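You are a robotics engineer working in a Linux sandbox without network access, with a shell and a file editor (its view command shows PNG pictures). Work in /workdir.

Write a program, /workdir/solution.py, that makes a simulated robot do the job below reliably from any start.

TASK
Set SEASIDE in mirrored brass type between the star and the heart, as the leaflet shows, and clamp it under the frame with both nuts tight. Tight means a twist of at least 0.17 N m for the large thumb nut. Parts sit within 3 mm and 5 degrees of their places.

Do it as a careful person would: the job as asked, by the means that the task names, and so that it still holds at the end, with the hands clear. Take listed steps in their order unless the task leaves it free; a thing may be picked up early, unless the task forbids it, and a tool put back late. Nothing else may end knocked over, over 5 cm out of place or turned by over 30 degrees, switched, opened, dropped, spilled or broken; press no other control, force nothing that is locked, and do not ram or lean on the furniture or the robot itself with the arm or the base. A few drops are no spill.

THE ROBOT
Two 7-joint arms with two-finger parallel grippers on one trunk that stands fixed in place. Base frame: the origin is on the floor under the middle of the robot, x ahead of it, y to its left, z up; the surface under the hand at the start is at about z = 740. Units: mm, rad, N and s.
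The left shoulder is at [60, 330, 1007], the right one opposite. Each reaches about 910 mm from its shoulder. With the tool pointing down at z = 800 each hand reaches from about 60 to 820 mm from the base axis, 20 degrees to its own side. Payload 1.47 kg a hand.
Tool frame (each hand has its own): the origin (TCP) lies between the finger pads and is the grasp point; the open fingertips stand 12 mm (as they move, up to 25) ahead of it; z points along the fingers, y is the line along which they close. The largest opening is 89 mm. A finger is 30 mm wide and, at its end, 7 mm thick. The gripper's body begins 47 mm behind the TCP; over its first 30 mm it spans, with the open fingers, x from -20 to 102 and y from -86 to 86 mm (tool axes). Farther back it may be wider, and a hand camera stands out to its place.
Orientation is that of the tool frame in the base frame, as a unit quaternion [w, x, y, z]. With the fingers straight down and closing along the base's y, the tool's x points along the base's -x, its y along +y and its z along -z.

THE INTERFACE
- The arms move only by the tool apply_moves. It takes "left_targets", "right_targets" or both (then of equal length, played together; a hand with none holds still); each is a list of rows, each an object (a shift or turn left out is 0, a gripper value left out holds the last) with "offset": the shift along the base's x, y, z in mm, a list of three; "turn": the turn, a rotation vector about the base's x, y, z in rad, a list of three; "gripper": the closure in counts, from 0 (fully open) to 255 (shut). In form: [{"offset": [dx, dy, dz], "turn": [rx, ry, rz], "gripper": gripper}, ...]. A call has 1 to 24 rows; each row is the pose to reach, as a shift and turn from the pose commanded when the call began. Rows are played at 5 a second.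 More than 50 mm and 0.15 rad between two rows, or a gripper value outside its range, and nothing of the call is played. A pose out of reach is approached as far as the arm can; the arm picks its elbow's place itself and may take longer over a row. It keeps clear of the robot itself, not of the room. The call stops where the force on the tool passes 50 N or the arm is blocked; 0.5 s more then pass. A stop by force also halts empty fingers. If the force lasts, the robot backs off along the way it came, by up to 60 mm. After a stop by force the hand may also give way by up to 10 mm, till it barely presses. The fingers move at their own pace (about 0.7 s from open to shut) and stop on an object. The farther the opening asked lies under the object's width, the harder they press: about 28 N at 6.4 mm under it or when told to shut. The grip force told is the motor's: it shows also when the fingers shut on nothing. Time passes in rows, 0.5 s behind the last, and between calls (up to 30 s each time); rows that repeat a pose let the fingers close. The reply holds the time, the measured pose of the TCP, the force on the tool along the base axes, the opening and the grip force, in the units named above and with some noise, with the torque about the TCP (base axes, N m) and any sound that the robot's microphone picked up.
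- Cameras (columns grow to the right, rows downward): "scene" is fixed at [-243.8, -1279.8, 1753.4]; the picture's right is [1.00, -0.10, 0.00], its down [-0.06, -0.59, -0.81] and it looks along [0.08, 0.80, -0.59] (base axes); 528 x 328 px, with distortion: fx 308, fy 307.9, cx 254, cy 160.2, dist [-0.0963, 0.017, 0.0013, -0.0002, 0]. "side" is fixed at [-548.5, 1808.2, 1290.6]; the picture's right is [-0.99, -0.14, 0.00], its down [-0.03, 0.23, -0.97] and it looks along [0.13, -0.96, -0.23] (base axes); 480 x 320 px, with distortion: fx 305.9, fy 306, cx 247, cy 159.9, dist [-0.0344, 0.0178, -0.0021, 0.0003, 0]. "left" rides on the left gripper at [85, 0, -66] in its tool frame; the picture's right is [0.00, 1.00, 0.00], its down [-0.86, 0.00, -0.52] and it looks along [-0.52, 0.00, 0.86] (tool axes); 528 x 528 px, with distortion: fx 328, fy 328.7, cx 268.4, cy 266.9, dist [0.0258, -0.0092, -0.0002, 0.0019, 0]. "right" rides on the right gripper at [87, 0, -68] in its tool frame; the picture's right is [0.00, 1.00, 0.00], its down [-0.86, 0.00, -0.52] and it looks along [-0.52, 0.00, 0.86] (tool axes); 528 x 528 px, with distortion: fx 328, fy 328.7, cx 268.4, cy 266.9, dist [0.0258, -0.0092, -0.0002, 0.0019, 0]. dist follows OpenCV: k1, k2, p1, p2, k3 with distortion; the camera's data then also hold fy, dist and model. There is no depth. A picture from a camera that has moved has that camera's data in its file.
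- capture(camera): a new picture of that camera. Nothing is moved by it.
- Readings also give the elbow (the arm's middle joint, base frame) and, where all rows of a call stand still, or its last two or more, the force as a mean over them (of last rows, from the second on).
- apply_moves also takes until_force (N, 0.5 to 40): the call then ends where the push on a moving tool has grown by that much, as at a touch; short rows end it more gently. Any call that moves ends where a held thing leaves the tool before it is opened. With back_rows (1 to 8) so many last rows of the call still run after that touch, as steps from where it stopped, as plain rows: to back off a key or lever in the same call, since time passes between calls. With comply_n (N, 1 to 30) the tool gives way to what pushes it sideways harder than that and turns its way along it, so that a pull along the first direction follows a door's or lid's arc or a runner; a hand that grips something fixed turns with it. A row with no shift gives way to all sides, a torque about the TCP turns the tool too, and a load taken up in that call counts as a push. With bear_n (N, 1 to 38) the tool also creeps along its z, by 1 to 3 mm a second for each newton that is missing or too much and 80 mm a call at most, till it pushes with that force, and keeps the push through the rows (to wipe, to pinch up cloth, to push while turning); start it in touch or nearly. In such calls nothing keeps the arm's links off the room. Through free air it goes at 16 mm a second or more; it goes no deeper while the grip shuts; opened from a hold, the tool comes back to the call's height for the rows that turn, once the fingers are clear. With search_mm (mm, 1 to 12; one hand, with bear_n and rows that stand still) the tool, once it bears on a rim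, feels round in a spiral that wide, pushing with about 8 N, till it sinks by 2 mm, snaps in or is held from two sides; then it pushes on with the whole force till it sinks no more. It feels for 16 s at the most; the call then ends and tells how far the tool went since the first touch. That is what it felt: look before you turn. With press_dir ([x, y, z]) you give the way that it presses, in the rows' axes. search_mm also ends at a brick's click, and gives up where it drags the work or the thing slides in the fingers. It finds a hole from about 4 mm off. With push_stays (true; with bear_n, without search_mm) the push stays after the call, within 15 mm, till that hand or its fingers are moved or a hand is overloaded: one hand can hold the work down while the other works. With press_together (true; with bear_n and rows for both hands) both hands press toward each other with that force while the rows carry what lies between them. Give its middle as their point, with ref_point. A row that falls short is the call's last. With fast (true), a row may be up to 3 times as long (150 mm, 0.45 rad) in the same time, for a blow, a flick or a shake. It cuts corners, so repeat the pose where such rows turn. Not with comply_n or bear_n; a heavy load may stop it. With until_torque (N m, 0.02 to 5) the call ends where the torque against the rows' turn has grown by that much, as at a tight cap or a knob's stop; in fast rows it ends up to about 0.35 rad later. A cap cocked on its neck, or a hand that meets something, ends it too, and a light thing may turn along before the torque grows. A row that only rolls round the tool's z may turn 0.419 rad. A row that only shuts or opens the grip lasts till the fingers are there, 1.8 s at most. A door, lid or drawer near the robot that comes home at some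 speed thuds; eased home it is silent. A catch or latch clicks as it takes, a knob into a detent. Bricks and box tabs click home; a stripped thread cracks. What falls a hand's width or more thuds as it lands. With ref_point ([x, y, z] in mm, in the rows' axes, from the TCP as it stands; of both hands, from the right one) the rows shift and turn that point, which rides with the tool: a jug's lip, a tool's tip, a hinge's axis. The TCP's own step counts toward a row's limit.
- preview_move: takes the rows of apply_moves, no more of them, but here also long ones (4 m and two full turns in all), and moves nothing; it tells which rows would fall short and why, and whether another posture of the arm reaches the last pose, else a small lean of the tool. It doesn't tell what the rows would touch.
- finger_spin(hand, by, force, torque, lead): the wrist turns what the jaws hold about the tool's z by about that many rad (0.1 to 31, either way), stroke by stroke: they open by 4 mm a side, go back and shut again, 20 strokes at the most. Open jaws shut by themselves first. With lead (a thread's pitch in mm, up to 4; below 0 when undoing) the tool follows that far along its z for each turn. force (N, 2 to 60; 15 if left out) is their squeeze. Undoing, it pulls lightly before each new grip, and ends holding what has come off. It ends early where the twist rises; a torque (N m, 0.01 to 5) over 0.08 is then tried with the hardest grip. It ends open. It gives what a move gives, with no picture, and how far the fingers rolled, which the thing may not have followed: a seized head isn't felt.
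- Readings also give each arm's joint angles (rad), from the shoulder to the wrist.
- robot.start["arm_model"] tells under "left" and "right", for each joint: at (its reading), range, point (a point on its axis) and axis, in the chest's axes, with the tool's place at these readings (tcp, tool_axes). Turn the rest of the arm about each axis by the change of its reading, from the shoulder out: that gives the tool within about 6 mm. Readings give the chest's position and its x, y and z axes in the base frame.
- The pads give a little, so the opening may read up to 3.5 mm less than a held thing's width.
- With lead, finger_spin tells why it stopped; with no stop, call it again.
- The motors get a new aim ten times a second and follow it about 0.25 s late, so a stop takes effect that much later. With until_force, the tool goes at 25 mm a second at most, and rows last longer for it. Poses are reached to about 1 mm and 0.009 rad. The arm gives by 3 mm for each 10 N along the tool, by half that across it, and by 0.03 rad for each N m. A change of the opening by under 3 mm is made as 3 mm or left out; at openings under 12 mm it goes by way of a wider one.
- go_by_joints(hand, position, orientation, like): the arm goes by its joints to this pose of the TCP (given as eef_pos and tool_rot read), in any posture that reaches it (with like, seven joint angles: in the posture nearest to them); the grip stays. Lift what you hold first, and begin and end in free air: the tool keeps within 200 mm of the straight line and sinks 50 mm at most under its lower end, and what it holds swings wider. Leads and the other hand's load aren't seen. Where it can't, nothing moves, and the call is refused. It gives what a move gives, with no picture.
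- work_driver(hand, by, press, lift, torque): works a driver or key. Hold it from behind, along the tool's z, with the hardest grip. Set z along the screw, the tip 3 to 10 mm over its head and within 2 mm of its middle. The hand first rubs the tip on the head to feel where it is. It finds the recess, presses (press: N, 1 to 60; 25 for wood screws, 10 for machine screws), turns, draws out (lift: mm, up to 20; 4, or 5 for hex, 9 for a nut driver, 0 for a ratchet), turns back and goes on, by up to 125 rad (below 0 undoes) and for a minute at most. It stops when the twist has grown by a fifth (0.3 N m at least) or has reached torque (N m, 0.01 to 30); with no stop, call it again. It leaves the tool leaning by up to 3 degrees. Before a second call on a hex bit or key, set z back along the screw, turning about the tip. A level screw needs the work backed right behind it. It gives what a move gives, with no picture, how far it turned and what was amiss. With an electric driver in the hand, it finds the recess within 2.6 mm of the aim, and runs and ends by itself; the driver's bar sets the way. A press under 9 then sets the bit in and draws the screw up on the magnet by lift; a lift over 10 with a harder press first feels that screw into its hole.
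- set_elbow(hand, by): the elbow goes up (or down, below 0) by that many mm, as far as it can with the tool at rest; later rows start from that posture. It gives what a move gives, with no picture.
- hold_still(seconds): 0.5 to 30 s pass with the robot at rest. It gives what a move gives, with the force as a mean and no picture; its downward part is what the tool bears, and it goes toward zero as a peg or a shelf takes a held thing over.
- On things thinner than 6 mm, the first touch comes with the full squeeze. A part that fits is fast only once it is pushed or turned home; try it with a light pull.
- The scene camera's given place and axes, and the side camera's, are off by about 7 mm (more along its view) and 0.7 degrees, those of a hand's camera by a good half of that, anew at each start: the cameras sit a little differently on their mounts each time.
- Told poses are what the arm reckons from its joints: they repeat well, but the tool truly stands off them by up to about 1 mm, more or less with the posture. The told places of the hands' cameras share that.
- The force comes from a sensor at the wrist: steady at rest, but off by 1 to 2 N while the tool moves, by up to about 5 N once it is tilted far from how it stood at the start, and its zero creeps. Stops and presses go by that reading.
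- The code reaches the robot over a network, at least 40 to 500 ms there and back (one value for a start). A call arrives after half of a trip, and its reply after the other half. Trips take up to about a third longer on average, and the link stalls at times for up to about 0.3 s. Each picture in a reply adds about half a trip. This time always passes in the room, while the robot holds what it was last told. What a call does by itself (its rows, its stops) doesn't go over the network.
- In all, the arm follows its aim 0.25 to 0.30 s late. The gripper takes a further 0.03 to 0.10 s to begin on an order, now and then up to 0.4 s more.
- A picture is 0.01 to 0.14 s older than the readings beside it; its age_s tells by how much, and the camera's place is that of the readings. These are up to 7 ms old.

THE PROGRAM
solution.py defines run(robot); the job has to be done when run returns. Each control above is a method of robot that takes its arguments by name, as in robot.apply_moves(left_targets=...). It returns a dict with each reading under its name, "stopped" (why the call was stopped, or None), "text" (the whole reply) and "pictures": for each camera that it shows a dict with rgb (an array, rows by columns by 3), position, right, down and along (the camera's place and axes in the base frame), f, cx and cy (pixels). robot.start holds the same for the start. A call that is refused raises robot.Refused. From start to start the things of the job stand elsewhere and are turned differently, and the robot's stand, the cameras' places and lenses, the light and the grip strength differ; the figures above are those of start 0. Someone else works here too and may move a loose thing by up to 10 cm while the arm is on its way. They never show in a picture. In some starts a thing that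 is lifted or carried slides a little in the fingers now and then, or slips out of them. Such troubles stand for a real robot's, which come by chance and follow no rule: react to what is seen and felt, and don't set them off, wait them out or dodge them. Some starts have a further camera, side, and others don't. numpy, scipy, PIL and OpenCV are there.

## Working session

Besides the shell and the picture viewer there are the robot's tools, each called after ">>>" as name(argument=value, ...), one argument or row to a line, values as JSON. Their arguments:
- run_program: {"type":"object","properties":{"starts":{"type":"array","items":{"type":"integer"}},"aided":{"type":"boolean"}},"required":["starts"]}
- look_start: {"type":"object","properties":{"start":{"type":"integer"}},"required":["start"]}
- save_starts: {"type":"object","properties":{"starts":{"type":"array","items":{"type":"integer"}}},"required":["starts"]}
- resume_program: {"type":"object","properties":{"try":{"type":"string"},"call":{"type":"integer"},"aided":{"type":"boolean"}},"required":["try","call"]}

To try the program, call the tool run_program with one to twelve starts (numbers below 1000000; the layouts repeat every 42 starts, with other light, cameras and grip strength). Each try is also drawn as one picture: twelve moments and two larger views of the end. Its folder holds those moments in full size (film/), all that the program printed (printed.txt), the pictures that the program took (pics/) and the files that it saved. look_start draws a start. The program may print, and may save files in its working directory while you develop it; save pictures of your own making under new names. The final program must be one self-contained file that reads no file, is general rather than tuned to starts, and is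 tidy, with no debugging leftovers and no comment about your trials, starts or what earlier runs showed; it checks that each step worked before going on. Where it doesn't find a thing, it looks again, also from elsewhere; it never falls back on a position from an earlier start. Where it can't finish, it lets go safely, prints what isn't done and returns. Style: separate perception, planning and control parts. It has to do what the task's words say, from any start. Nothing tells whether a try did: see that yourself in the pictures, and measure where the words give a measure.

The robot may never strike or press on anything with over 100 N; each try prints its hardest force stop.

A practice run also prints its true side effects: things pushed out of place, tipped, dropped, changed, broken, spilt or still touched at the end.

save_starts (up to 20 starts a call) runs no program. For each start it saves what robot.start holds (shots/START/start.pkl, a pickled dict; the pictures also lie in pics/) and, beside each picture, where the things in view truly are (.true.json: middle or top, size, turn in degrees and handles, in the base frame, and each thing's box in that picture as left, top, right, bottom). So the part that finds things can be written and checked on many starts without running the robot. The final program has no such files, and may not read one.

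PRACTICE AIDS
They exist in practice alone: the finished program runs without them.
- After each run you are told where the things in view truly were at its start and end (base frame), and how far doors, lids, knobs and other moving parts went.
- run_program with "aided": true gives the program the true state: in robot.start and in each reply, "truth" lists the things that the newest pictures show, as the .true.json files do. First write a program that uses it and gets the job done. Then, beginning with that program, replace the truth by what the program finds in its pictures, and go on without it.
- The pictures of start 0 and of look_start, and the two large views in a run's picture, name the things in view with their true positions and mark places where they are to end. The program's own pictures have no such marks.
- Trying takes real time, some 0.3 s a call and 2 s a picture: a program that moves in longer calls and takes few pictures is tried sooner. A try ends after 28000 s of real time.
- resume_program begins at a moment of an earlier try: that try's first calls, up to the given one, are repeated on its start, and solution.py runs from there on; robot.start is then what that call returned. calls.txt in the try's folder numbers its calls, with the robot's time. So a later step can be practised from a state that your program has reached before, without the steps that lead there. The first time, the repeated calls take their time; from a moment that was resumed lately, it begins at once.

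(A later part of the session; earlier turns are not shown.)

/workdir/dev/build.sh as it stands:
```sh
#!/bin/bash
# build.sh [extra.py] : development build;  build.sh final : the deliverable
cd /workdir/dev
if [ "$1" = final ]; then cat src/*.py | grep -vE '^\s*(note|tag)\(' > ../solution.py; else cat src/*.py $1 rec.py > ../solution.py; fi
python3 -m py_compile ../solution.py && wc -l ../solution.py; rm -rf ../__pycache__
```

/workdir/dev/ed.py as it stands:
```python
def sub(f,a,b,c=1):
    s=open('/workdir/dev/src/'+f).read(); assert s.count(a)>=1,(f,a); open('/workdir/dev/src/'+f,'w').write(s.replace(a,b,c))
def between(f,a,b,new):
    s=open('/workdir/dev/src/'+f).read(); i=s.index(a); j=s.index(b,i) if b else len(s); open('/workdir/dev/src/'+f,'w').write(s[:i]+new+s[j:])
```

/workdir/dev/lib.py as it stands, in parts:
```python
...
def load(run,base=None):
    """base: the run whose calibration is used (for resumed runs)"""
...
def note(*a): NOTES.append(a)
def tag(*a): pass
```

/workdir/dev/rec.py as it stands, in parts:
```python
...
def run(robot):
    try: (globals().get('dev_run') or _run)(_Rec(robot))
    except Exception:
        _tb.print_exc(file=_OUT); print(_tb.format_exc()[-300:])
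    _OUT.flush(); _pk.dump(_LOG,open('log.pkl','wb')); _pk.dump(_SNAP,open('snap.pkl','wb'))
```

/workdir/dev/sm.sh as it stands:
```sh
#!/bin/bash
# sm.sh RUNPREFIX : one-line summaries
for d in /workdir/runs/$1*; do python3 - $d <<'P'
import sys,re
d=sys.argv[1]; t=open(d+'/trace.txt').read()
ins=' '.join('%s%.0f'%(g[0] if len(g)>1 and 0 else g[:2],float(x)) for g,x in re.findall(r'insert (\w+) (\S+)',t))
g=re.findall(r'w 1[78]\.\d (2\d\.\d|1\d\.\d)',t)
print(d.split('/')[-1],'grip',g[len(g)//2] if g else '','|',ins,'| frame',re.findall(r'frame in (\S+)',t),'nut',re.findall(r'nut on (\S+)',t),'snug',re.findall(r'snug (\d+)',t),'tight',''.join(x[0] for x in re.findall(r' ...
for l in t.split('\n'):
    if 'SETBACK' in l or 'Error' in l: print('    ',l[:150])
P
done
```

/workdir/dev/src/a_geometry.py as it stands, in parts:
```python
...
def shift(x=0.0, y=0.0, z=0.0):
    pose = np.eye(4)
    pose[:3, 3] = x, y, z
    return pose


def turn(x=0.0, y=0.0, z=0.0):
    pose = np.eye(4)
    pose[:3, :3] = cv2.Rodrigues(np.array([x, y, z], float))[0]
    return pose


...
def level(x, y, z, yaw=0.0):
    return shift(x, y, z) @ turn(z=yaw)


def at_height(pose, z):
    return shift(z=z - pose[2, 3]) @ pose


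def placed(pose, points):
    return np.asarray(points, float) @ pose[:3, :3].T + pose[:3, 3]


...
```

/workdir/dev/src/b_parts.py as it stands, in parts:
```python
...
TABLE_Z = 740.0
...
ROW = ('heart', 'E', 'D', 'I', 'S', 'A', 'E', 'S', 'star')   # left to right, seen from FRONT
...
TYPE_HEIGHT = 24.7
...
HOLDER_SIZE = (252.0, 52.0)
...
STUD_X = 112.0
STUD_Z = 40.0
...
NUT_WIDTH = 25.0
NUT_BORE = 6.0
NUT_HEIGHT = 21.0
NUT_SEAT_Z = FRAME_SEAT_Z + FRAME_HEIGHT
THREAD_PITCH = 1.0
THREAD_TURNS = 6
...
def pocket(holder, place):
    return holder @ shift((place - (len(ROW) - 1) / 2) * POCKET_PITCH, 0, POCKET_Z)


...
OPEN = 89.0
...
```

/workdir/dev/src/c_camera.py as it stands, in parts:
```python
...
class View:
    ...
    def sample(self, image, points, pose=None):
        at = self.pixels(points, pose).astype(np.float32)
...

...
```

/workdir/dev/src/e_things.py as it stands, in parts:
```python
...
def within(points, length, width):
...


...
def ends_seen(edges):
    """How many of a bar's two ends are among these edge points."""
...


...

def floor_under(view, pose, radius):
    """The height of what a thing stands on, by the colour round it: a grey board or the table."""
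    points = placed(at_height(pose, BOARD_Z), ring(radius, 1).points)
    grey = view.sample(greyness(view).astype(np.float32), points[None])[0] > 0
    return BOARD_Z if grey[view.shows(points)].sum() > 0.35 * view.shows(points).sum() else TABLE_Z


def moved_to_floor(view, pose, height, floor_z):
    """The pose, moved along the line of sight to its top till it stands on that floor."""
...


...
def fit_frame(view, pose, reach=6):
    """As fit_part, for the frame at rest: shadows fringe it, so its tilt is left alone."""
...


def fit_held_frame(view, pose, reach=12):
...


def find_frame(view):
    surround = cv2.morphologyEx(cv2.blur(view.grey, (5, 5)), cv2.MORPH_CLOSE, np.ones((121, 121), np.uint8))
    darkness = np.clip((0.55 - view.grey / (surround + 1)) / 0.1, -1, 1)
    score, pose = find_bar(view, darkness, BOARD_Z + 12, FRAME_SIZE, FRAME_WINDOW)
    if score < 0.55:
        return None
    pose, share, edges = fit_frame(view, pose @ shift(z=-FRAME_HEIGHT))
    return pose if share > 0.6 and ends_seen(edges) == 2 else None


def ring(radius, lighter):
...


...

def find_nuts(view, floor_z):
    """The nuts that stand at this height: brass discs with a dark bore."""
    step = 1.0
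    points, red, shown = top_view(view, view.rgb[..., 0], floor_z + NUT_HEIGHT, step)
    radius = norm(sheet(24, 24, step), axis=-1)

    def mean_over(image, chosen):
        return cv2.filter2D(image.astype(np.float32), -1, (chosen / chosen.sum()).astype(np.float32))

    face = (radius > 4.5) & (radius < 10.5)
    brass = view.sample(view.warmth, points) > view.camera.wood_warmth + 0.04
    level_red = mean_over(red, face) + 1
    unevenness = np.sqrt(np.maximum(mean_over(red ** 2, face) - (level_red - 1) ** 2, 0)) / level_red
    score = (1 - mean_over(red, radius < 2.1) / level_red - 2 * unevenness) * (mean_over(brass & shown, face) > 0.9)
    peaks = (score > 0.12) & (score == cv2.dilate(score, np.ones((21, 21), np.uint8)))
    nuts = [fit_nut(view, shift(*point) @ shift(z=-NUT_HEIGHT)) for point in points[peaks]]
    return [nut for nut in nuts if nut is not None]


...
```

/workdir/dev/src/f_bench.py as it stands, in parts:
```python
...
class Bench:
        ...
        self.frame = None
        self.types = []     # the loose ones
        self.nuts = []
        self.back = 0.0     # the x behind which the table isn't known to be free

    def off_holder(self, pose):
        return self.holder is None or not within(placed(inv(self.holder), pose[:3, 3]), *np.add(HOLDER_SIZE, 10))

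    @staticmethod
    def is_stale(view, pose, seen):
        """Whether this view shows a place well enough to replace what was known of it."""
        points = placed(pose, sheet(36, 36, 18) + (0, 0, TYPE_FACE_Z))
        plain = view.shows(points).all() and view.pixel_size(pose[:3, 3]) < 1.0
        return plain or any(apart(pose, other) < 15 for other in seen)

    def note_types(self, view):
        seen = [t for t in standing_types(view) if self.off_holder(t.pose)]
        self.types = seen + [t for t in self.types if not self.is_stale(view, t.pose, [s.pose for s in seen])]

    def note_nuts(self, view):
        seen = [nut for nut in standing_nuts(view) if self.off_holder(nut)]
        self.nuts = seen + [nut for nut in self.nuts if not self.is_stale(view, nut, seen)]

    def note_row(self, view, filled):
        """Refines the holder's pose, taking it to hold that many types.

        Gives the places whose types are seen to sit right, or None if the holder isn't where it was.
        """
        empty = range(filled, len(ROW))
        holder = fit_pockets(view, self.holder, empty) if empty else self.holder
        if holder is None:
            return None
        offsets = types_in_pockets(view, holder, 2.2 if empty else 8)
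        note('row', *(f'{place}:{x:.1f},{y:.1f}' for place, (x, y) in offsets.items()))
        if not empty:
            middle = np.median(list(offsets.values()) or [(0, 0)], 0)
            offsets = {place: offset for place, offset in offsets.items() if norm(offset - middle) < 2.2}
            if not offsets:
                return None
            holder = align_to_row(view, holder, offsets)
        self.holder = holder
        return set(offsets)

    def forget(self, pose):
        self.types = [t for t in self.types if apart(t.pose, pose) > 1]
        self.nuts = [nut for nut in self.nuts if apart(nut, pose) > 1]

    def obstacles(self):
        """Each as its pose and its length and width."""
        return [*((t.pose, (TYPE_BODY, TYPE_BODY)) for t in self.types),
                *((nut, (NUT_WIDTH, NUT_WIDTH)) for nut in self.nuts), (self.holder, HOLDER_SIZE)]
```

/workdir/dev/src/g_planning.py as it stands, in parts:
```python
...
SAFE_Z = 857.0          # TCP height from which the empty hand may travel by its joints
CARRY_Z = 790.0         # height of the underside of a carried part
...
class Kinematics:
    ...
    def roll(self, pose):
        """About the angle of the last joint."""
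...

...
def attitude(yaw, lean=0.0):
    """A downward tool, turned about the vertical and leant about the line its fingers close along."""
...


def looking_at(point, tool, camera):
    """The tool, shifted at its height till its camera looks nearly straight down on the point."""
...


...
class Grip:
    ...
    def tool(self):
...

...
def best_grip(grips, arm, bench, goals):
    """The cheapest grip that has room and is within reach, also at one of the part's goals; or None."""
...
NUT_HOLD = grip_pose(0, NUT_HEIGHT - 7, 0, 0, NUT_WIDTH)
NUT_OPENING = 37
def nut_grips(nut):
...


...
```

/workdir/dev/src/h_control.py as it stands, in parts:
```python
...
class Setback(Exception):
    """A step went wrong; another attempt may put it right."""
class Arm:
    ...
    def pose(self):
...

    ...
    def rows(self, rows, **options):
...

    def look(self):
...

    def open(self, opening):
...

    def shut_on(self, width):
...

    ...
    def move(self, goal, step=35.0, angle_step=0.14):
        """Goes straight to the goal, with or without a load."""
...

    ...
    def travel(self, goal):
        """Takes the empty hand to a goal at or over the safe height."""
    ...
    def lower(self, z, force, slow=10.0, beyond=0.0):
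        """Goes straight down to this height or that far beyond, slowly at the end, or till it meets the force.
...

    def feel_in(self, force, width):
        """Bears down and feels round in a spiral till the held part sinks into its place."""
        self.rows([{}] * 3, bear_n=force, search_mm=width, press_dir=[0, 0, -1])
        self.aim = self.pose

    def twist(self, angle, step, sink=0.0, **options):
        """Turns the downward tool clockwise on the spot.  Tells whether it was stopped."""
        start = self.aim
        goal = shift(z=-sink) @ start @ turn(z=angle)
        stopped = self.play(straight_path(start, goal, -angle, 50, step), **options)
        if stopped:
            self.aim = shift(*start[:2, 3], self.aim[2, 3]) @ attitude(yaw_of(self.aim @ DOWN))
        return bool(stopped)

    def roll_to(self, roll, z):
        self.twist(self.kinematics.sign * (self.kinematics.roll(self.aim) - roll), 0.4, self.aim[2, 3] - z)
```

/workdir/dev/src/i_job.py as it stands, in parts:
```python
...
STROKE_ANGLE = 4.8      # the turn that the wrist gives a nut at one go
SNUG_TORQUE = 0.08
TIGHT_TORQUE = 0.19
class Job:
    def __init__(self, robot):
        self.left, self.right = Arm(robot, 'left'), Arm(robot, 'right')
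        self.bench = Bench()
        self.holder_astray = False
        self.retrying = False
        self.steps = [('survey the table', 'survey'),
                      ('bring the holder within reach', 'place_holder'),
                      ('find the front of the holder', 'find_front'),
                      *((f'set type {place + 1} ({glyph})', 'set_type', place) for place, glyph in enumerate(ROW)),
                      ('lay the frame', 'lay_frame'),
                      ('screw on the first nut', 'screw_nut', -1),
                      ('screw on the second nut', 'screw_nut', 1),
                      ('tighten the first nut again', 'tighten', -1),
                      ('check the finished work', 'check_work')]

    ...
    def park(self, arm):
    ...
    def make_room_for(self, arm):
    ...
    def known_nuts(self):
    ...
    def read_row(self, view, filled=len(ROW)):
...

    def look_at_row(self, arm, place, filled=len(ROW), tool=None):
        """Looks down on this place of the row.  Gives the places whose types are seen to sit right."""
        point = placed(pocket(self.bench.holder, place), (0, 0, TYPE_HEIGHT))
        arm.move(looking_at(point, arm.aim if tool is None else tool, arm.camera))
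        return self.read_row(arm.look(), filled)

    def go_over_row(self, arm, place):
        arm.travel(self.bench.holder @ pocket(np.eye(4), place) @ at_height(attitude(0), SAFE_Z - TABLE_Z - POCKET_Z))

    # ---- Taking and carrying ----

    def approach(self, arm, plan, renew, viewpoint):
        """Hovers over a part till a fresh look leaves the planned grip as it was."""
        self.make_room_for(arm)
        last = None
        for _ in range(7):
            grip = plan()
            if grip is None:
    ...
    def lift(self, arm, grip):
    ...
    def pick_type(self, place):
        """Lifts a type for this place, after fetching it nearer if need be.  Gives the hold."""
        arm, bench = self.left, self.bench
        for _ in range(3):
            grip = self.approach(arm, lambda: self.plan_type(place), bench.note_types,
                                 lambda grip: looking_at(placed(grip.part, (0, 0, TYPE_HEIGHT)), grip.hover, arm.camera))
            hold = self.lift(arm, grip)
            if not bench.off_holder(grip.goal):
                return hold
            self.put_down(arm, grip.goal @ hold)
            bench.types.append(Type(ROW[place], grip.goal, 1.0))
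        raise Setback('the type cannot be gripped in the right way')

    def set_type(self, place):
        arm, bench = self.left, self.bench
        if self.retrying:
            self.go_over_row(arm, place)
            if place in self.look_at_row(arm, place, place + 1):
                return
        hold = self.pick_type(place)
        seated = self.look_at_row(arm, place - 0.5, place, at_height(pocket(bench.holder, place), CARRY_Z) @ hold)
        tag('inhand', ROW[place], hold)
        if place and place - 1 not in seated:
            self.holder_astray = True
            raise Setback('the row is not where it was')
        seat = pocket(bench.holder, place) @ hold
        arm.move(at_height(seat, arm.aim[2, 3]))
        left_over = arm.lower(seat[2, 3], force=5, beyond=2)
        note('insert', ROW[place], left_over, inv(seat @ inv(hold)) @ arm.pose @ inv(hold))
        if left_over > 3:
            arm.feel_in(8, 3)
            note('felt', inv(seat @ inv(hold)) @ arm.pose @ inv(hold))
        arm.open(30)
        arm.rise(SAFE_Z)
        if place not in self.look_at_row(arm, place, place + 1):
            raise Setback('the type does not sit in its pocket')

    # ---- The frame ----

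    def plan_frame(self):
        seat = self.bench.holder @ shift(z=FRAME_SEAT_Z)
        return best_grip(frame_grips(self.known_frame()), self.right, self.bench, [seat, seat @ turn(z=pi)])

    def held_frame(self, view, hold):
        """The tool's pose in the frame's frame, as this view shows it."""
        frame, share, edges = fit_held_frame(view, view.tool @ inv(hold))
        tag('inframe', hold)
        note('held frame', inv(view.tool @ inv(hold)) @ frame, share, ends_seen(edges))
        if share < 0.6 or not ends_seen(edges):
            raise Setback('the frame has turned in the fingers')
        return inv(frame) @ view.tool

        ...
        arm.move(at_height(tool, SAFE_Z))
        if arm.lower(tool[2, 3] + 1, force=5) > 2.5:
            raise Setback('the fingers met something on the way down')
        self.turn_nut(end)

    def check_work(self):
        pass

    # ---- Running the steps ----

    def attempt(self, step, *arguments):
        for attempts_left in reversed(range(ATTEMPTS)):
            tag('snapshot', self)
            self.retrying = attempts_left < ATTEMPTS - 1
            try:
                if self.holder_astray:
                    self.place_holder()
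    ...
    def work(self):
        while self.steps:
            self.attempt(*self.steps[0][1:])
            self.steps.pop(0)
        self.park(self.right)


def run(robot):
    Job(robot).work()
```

View /tmp/m.png

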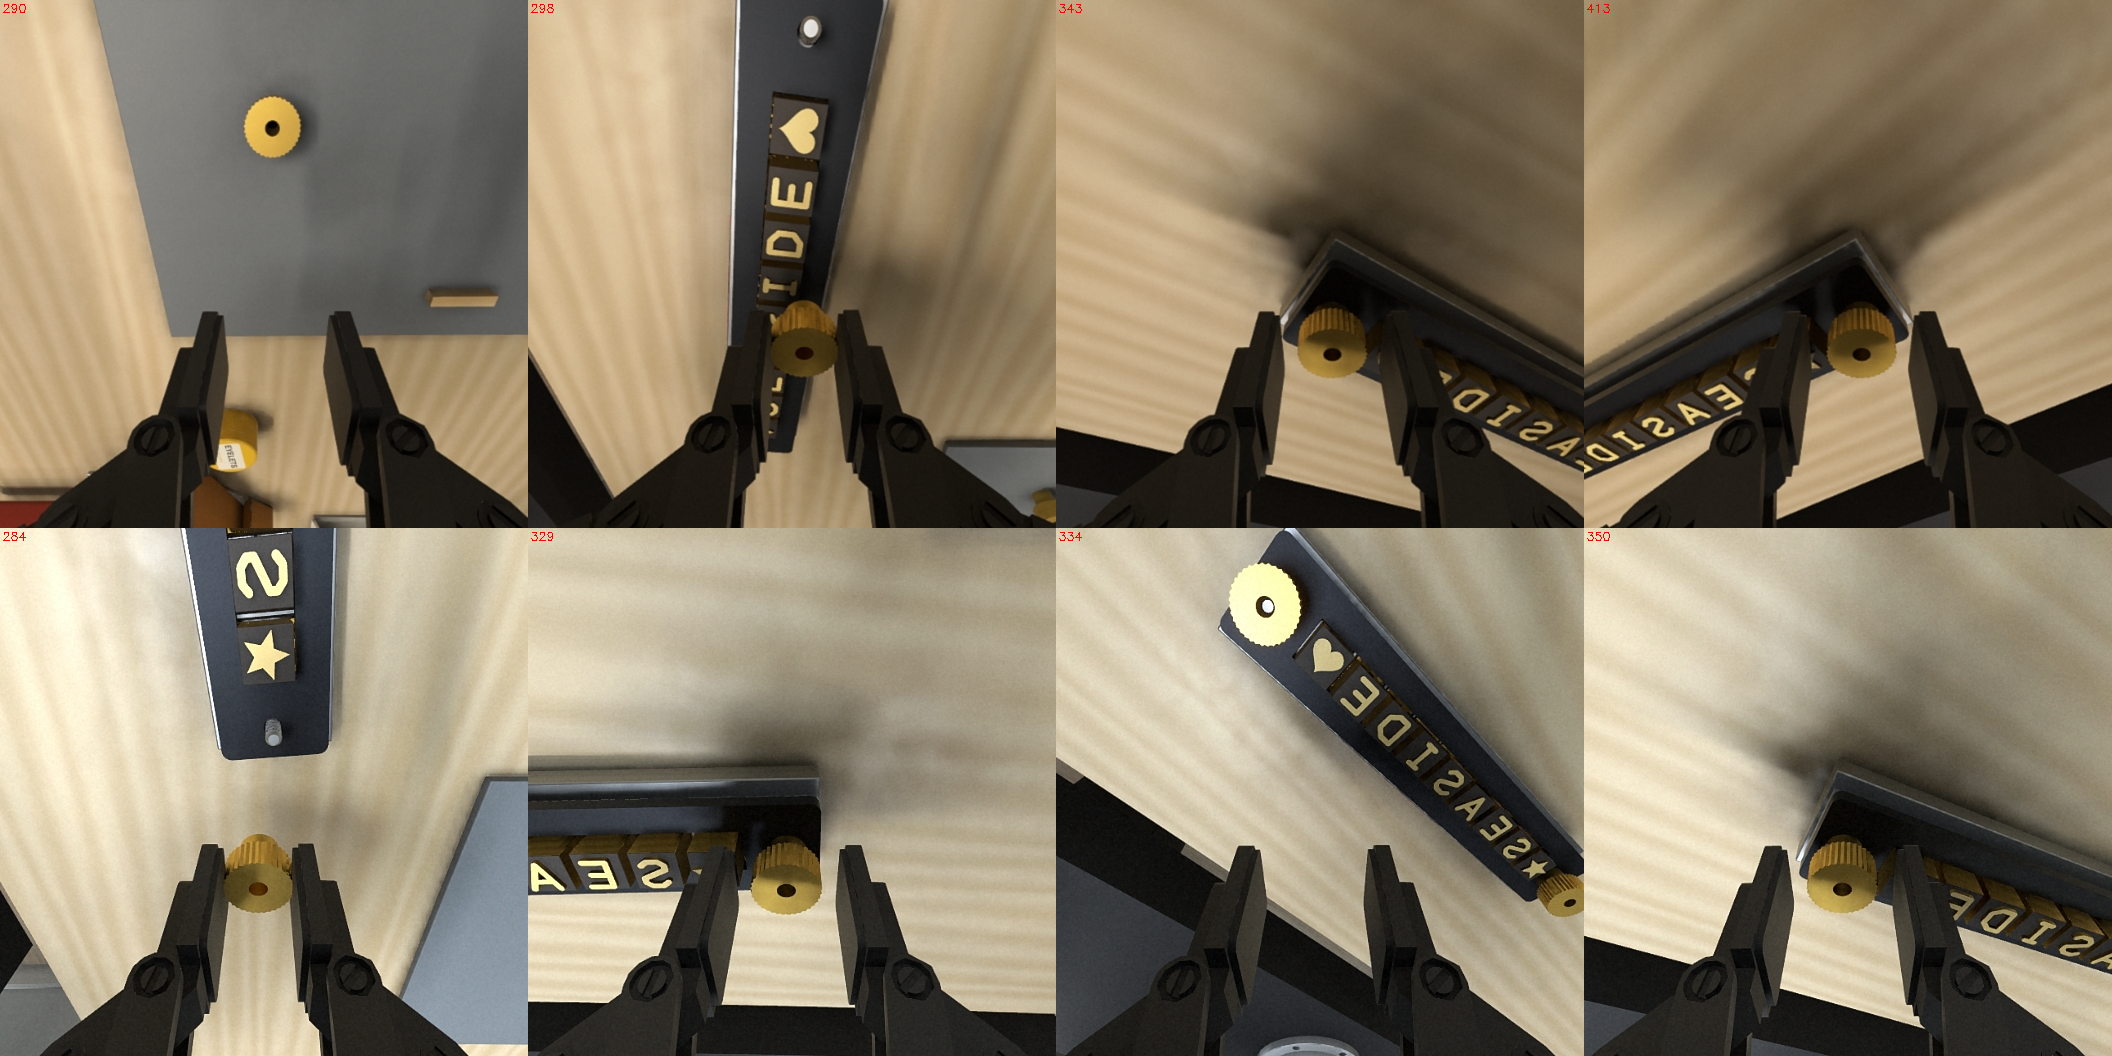

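```bash
cd /workdir/dev && python3 - <<'E'
from ed import *
sub('f_bench.py','2.2 if empty else 8','3 if empty else 8')
sub('e_things.py','''def find_nuts(''','''def nut_rise(view, pose):
    """How far above this pose a nut stands, by where a slanting view shows its dark bore."""
    def darkness(rise):
        bore, face = (view.sample(view.grey, placed(pose @ shift(z=NUT_HEIGHT + rise), ring(radius, 1).points)[None])
                      for radius in (NUT_BORE / 2 - 0.7, NUT_BORE / 2 + 0.7))
        return face.mean() - bore.mean()
    return max(np.arange(-3, 9, 0.25), key=darkness)


def find_nuts(''')
between('f_bench.py','    def off_holder','    @staticmethod','''    def on_holder(self, pose):
        return self.holder is not None and within(placed(inv(self.holder), pose[:3, 3]), *np.add(HOLDER_SIZE, 10))

    def is_loose(self, view, pose, height):
        """Whether a part, seen as if it stood at this pose, can't just as well stand on the holder."""
        raised = moved_to_floor(view, pose, height, TABLE_Z + NUT_SEAT_Z)
        return not self.on_holder(pose) and not self.on_holder(raised)

''')
sub('f_bench.py','if self.off_holder(t.pose)]','if self.is_loose(view, t.pose, TYPE_HEIGHT)]')
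sub('f_bench.py','if self.off_holder(nut)]','if self.is_loose(view, nut, NUT_HEIGHT)]')
sub('i_job.py','if not bench.off_holder(grip.goal):','if bench.on_holder(grip.goal):')
sub('i_job.py','SNUG_TORQUE = 0.08','SNUG_TORQUE = 0.11')
sub('i_job.py','''                      ('screw on the first nut', 'screw_nut', -1),
                      ('screw on the second nut', 'screw_nut', 1),
                      ('tighten the first nut again', 'tighten', -1),
''','''                      ('put on the first nut', 'put_nut', -1),
                      ('put on the second nut', 'put_nut', 1),
                      ('screw down the second nut', 'tighten', 1),
                      ('screw down the first nut', 'tighten', -1),
                      ('tighten the second nut again', 'tighten', 1),
''')
between('i_job.py','    def look_at_row','    def go_over_row','''    def look_at_row(self, arm, place, tool=None):
        """Looks down on this place of the row, from the height and the side of the tool."""
        point = placed(pocket(self.bench.holder, place), (0, 0, TYPE_HEIGHT))
        arm.move(looking_at(point, arm.aim if tool is None else tool, arm.camera))
        return arm.look()

''')
between('i_job.py','    def go_over_row','    # ---- Taking','''    def go_over_row(self, arm, place):
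        self.make_room_for(arm)
        arm.travel(at_height(pocket(self.bench.holder, place), SAFE_Z) @ attitude(0))

''')
between('i_job.py','    def set_type','    # ---- The frame','''    def type_sits(self, place):
        return place in self.read_row(self.look_at_row(self.left, place), place + 1)

    def set_type(self, place):
        arm, bench = self.left, self.bench
        if self.retrying:
            self.go_over_row(arm, place)
            if self.type_sits(place):
                return
        hold = self.pick_type(place)
        view = self.look_at_row(arm, place - 0.5, at_height(pocket(bench.holder, place), CARRY_Z) @ hold)
        tag('inhand', ROW[place], hold)
        if place - 1 not in {-1, *self.read_row(view, place)}:
            self.holder_astray = True
            raise Setback('the row is not where it was')
        if arm.insert(pocket(bench.holder, place) @ hold, slack=3, force=8) > 4:
            raise Setback('the type does not go into its pocket')
        arm.open(30)
        arm.rise(SAFE_Z)
        if not self.type_sits(place):
            raise Setback('the type does not sit in its pocket')

''')
between('h_control.py','    def feel_in','    def twist','''    def insert(self, seat, slack, force, slow=10.0):
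        """Takes the held part over its place and down.  If it stops more than slack short of the seat,
        bears on and feels round in a spiral.  Returns how far above the seat it ended.
        """
        self.move(at_height(seat, self.aim[2, 3]))
        left_over = self.lower(seat[2, 3], 0.6 * force, slow, beyond=2)
        note('insert', left_over, inv(seat) @ self.pose)
        if left_over > slack:
            self.rows([{}] * 3, bear_n=force, search_mm=3, press_dir=[0, 0, -1])
            self.aim = self.pose
            note('felt', inv(seat) @ self.pose)
        return self.pose[2, 3] - seat[2, 3]

''')
between('i_job.py','    def held_frame','    # ---- Running','''    @staticmethod
    def frame_hold(view, hold):
        """The tool's pose in the held frame's frame, as this view shows it."""
        frame, share, edges = fit_held_frame(view, view.tool @ inv(hold))
        tag('inframe', hold)
        note('held frame', inv(view.tool @ inv(hold)) @ frame, share, ends_seen(edges))
        if share < 0.6:
            raise Setback('the frame has turned in the fingers')
        return inv(frame) @ view.tool

    def lay_frame(self):
        arm, bench = self.right, self.bench

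        def renew(view):
            frame, share, edges = fit_frame(view, bench.frame)
            note('frame', frame, share, ends_seen(edges))
            bench.frame = frame if share > 0.4 and ends_seen(edges) else None

        grip = self.approach(arm, self.plan_frame, renew, lambda grip: at_height(grip.tool, 900))
        bench.frame = None
        hold = self.lift(arm, grip)
        hold = self.frame_hold(arm.look(), hold)
        on_holder = inv(bench.holder) @ grip.goal
        for _ in range(3):
            for z in (CARRY_Z, TABLE_Z + STUD_Z + 4):
                arm.move(at_height(bench.holder @ on_holder, z) @ hold, step=25)
                view = arm.look()
                hold = self.frame_hold(view, hold)
                self.read_row(view)
                note('off', inv(bench.holder @ on_holder) @ view.tool @ inv(hold))
            seat = bench.holder @ on_holder
            if arm.insert(seat @ hold, slack=9, force=6, slow=26) < 11:
                arm.open(grip.opening)
                view = arm.look()
                tag('seat', seat)
                if frame_sits(view, seat):
                    arm.rise(SAFE_Z)
                    return
                arm.shut_on(grip.width)
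                arm.load = grip
            arm.rise(CARRY_Z + hold[2, 3])
            hold = self.frame_hold(arm.look(), hold)
        raise Setback('the frame does not go down over the types')

    # ---- The nuts ----

    def nut_seat(self, end):
        return level(*placed(self.bench.holder, (end * STUD_X, 0, NUT_SEAT_Z)), -pi / 2)

    def plan_nut(self, end):
        return best_grip([grip for nut in self.known_nuts() for grip in nut_grips(nut)],
                         self.right, self.bench, [self.nut_seat(end)])

    def look_at_stud(self, end):
        """Looks down on this end of the row, from which the stud's place follows.  Tells whether it has a nut."""
        view = self.look_at_row(self.right, (len(ROW) - 1) / 2 + 4.65 * end)
        self.read_row(view)
        tag('stud', self.nut_seat(end))
        return shows_nut(view, self.nut_seat(end) @ shift(z=3))

    def go_over_stud(self, end):
        arm = self.right
        self.make_room_for(arm)
        arm.travel(at_height(self.nut_seat(end) @ NUT_HOLD, SAFE_Z))
        arm.open(NUT_OPENING)
        return self.look_at_stud(end)

    def put_nut(self, end):
        arm, bench = self.right, self.bench
        if self.retrying and self.go_over_stud(end):
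            return
        grip = self.approach(arm, lambda: self.plan_nut(end), bench.note_nuts,
                             lambda grip: looking_at(placed(grip.part, (0, 0, NUT_HEIGHT)), grip.hover, arm.camera))
        hold = self.lift(arm, grip)
        arm.move(at_height(self.nut_seat(end), CARRY_Z) @ hold)
        self.look_at_stud(end)
        thread = self.nut_seat(end) @ shift(z=THREAD_TURNS * THREAD_PITCH)
        if arm.insert(thread @ hold, slack=4, force=6, slow=14) > 5:
            raise Setback('the nut does not go on its stud')
        arm.open(NUT_OPENING)
        arm.rise(SAFE_Z)
        if not self.look_at_stud(end):
            raise Setback('the nut does not stay on its stud')

    def tighten(self, end):
        """Runs a nut down stroke by stroke and makes it tight."""
        arm = self.right
        if not self.go_over_stud(end):
            raise Setback('the nut is not on its stud')
        seat = self.nut_seat(end)
        z = (seat @ NUT_HOLD)[2, 3]
        sink = STROKE_ANGLE / (2 * pi) * THREAD_PITCH
        arm.move(at_height(seat @ NUT_HOLD, SAFE_Z))
        if arm.lower(z + sink, force=5) > 2.5:
            raise Setback('the fingers met something on the way down')
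        for _ in range(round(1.7 * THREAD_TURNS * THREAD_PITCH / sink)):
            arm.roll_to(-STROKE_ANGLE / 2, z + sink)
            if arm.stroke(STROKE_ANGLE, 0.4, sink, until_torque=SNUG_TORQUE):
                arm.roll_to(-1.5, z)
                arm.stroke(1.8, 0.1)
                if arm.stroke(0.9, 0.05, until_torque=TIGHT_TORQUE):
                    note('tight', _)
                    break
                note('loose', _)
        else:
            raise Setback('the nut does not get tight')
        view = arm.look()
        rise = nut_rise(view, level(*view.tool[:2, 3], seat[2, 3]))
        note('seated', rise)
        arm.rise(SAFE_Z)
        if rise > 2.5:
            raise Setback('the nut is stuck above the frame')

    def check_work(self):
        arm, bench = self.right, self.bench
        away = 0 if bench.holder[0, 1] > 0 else pi
        arm.travel(bench.holder @ turn(z=away) @ shift(0, 0, 210) @ attitude(-pi / 2))
        arm.open(OPEN)
        view = arm.look()
        if len(self.read_row(view)) < len(ROW):
            raise Setback('not every type is seen in its place')
        if not all(shows_nut(view, self.nut_seat(end)) for end in (-1, 1)):
            raise Setback('not both nuts are seen on their studs')

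''')
between('h_control.py','    def roll_to',None,'''    def roll_to(self, roll, z):
        self.twist(self.kinematics.sign * (self.kinematics.roll(self.aim) - roll), 0.4, self.aim[2, 3] - z)

    def stroke(self, *twist, **options):
        """Grips the nut between the fingers, twists and lets go.  Tells whether the twist was stopped."""
        self.shut_on(NUT_WIDTH)
        stopped = self.twist(*twist, **options)
        self.open(NUT_OPENING)
        return stopped
''')
sub('e_things.py','''def find_frame(''','''def frame_sits(view, seat):
    """Whether a close view shows the frame down at its seat, with both of its ends."""
    frame, share, _ = fit_held_frame(view, seat)
    ends = placed(inv(seat) @ frame, [(-STUD_X, 0, 0), (STUD_X, 0, 0)])
    note('ends', ends, share)
    return share > 0.5 and ends[:, 2].max() < 7


def find_frame(''')
sub('e_things.py','''def nut_rise(''','''def shows_nut(view, pose):
    """Whether the brass top of a nut is seen at about this pose."""
    face = placed(pose @ shift(z=NUT_HEIGHT), ring(8, 1).points)
    return np.mean(view.sample(view.warmth, face[None]) > view.camera.wood_warmth + 0.02) > 0.8


def nut_rise(''')
s=open('sm.sh').read()
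open('sm.sh','w').write('''#!/bin/bash
# sm.sh RUNPREFIX : one-line summaries
for d in /workdir/runs/$1*; do python3 - $d <<'P'
import sys,re
d=sys.argv[1]; t=open(d+'/trace.txt').read()
ins=' '.join('%.0f'%float(x) for x in re.findall(r'insert (\\S+)',t))
g=re.findall(r'w 1[78]\\.\\d (2\\d\\.\\d|1\\d\\.\\d)',t)
print(d.split('/')[-1],'grip',g[len(g)//2] if g else '','|',ins,'|',' '.join(a[0].upper()+b for a,b in re.findall(r'# \\d+ (tight|loose) (\\w+)',t)),'| seated',*re.findall(r'seated (\\S+)',t),'DONE' if 'finished' in t else '')
for l in t.split('\\n'):
    if 'SETBACK' in l or 'Error' in l: print('    ',l[:150])
P
done
''')
between('i_job.py','        self.park(self.right)\n\n\ndef run',None,'''        self.park(self.right)
        note('finished')


def run(robot):
    Job(robot).work()
''')
E
sed -i 's/_tb.print_exc(file=_OUT); print(_tb.format_exc()\[-300:\])/_tb.print_exc(file=_OUT); print(_tb.format_exc()[-90:])/' rec.py
cat > /tmp/b.py <<'E'
from lib import *
for run,ns in (('019_start5',(343,413)),('019_start3',(272,329,350))):
    V=load(run)
    for n in ns:
        v=V[n]; print(nut_rise(v,level(*v.tool[:2,3],766.3)),shows_nut(v,level(*v.tool[:2,3],766.3)))
v=V[334]; print(shows_nut(v,level(391,26,769)),v.camera.wood_warmth,v.sample(v.warmth,placed(level(391,26,787),ring(8,1).points)[None]))
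E
./py /tmp/b.py; ./build.sh
```

```text
0.0 True
0.5 True
0.25 True
0.5 True
0.5 True
False 0.06708268 [[0.1  0.09 0.09 0.1  0.09 0.09 0.09 0.08 0.08 0.07 0.07 0.07 0.06 0.06 0.06 0.06 0.06 0.06 0.06 0.06 0.06 0.07 0.07 0.08 0.08 0.09 0.09 0.1  0.09 0.1  0.09 0.1  0.1  0.1  0.1  0.1 ]]
1625 ../solution.py
```

```bash
cd /workdir/dev && python3 - <<'E'
from ed import *
sub('e_things.py','''    return np.mean(view.sample(view.warmth, face[None]) > view.camera.wood_warmth + 0.02) > 0.8
''','''    return view.sample(brassiness(view), face[None]).mean() > 0.7
''')
sub('e_things.py','''def floor_under(''','''def brassiness(view):
    """One on brass, also where it gleams too brightly to show its colour, else zero."""
    return np.float32((view.warmth > view.camera.wood_warmth + 0.04) | (view.rgb[..., 0] > 245))


def floor_under(''')
sub('e_things.py','brass = view.sample(view.warmth, points) > view.camera.wood_warmth + 0.04','brass = view.sample(brassiness(view), points) > 0.5')
E
./py /tmp/b.py | tail -1 | cut -c1-30; ./build.sh
```

```text
True 0.06708268 [[0.1  0.09 0.
1630 ../solution.py
```

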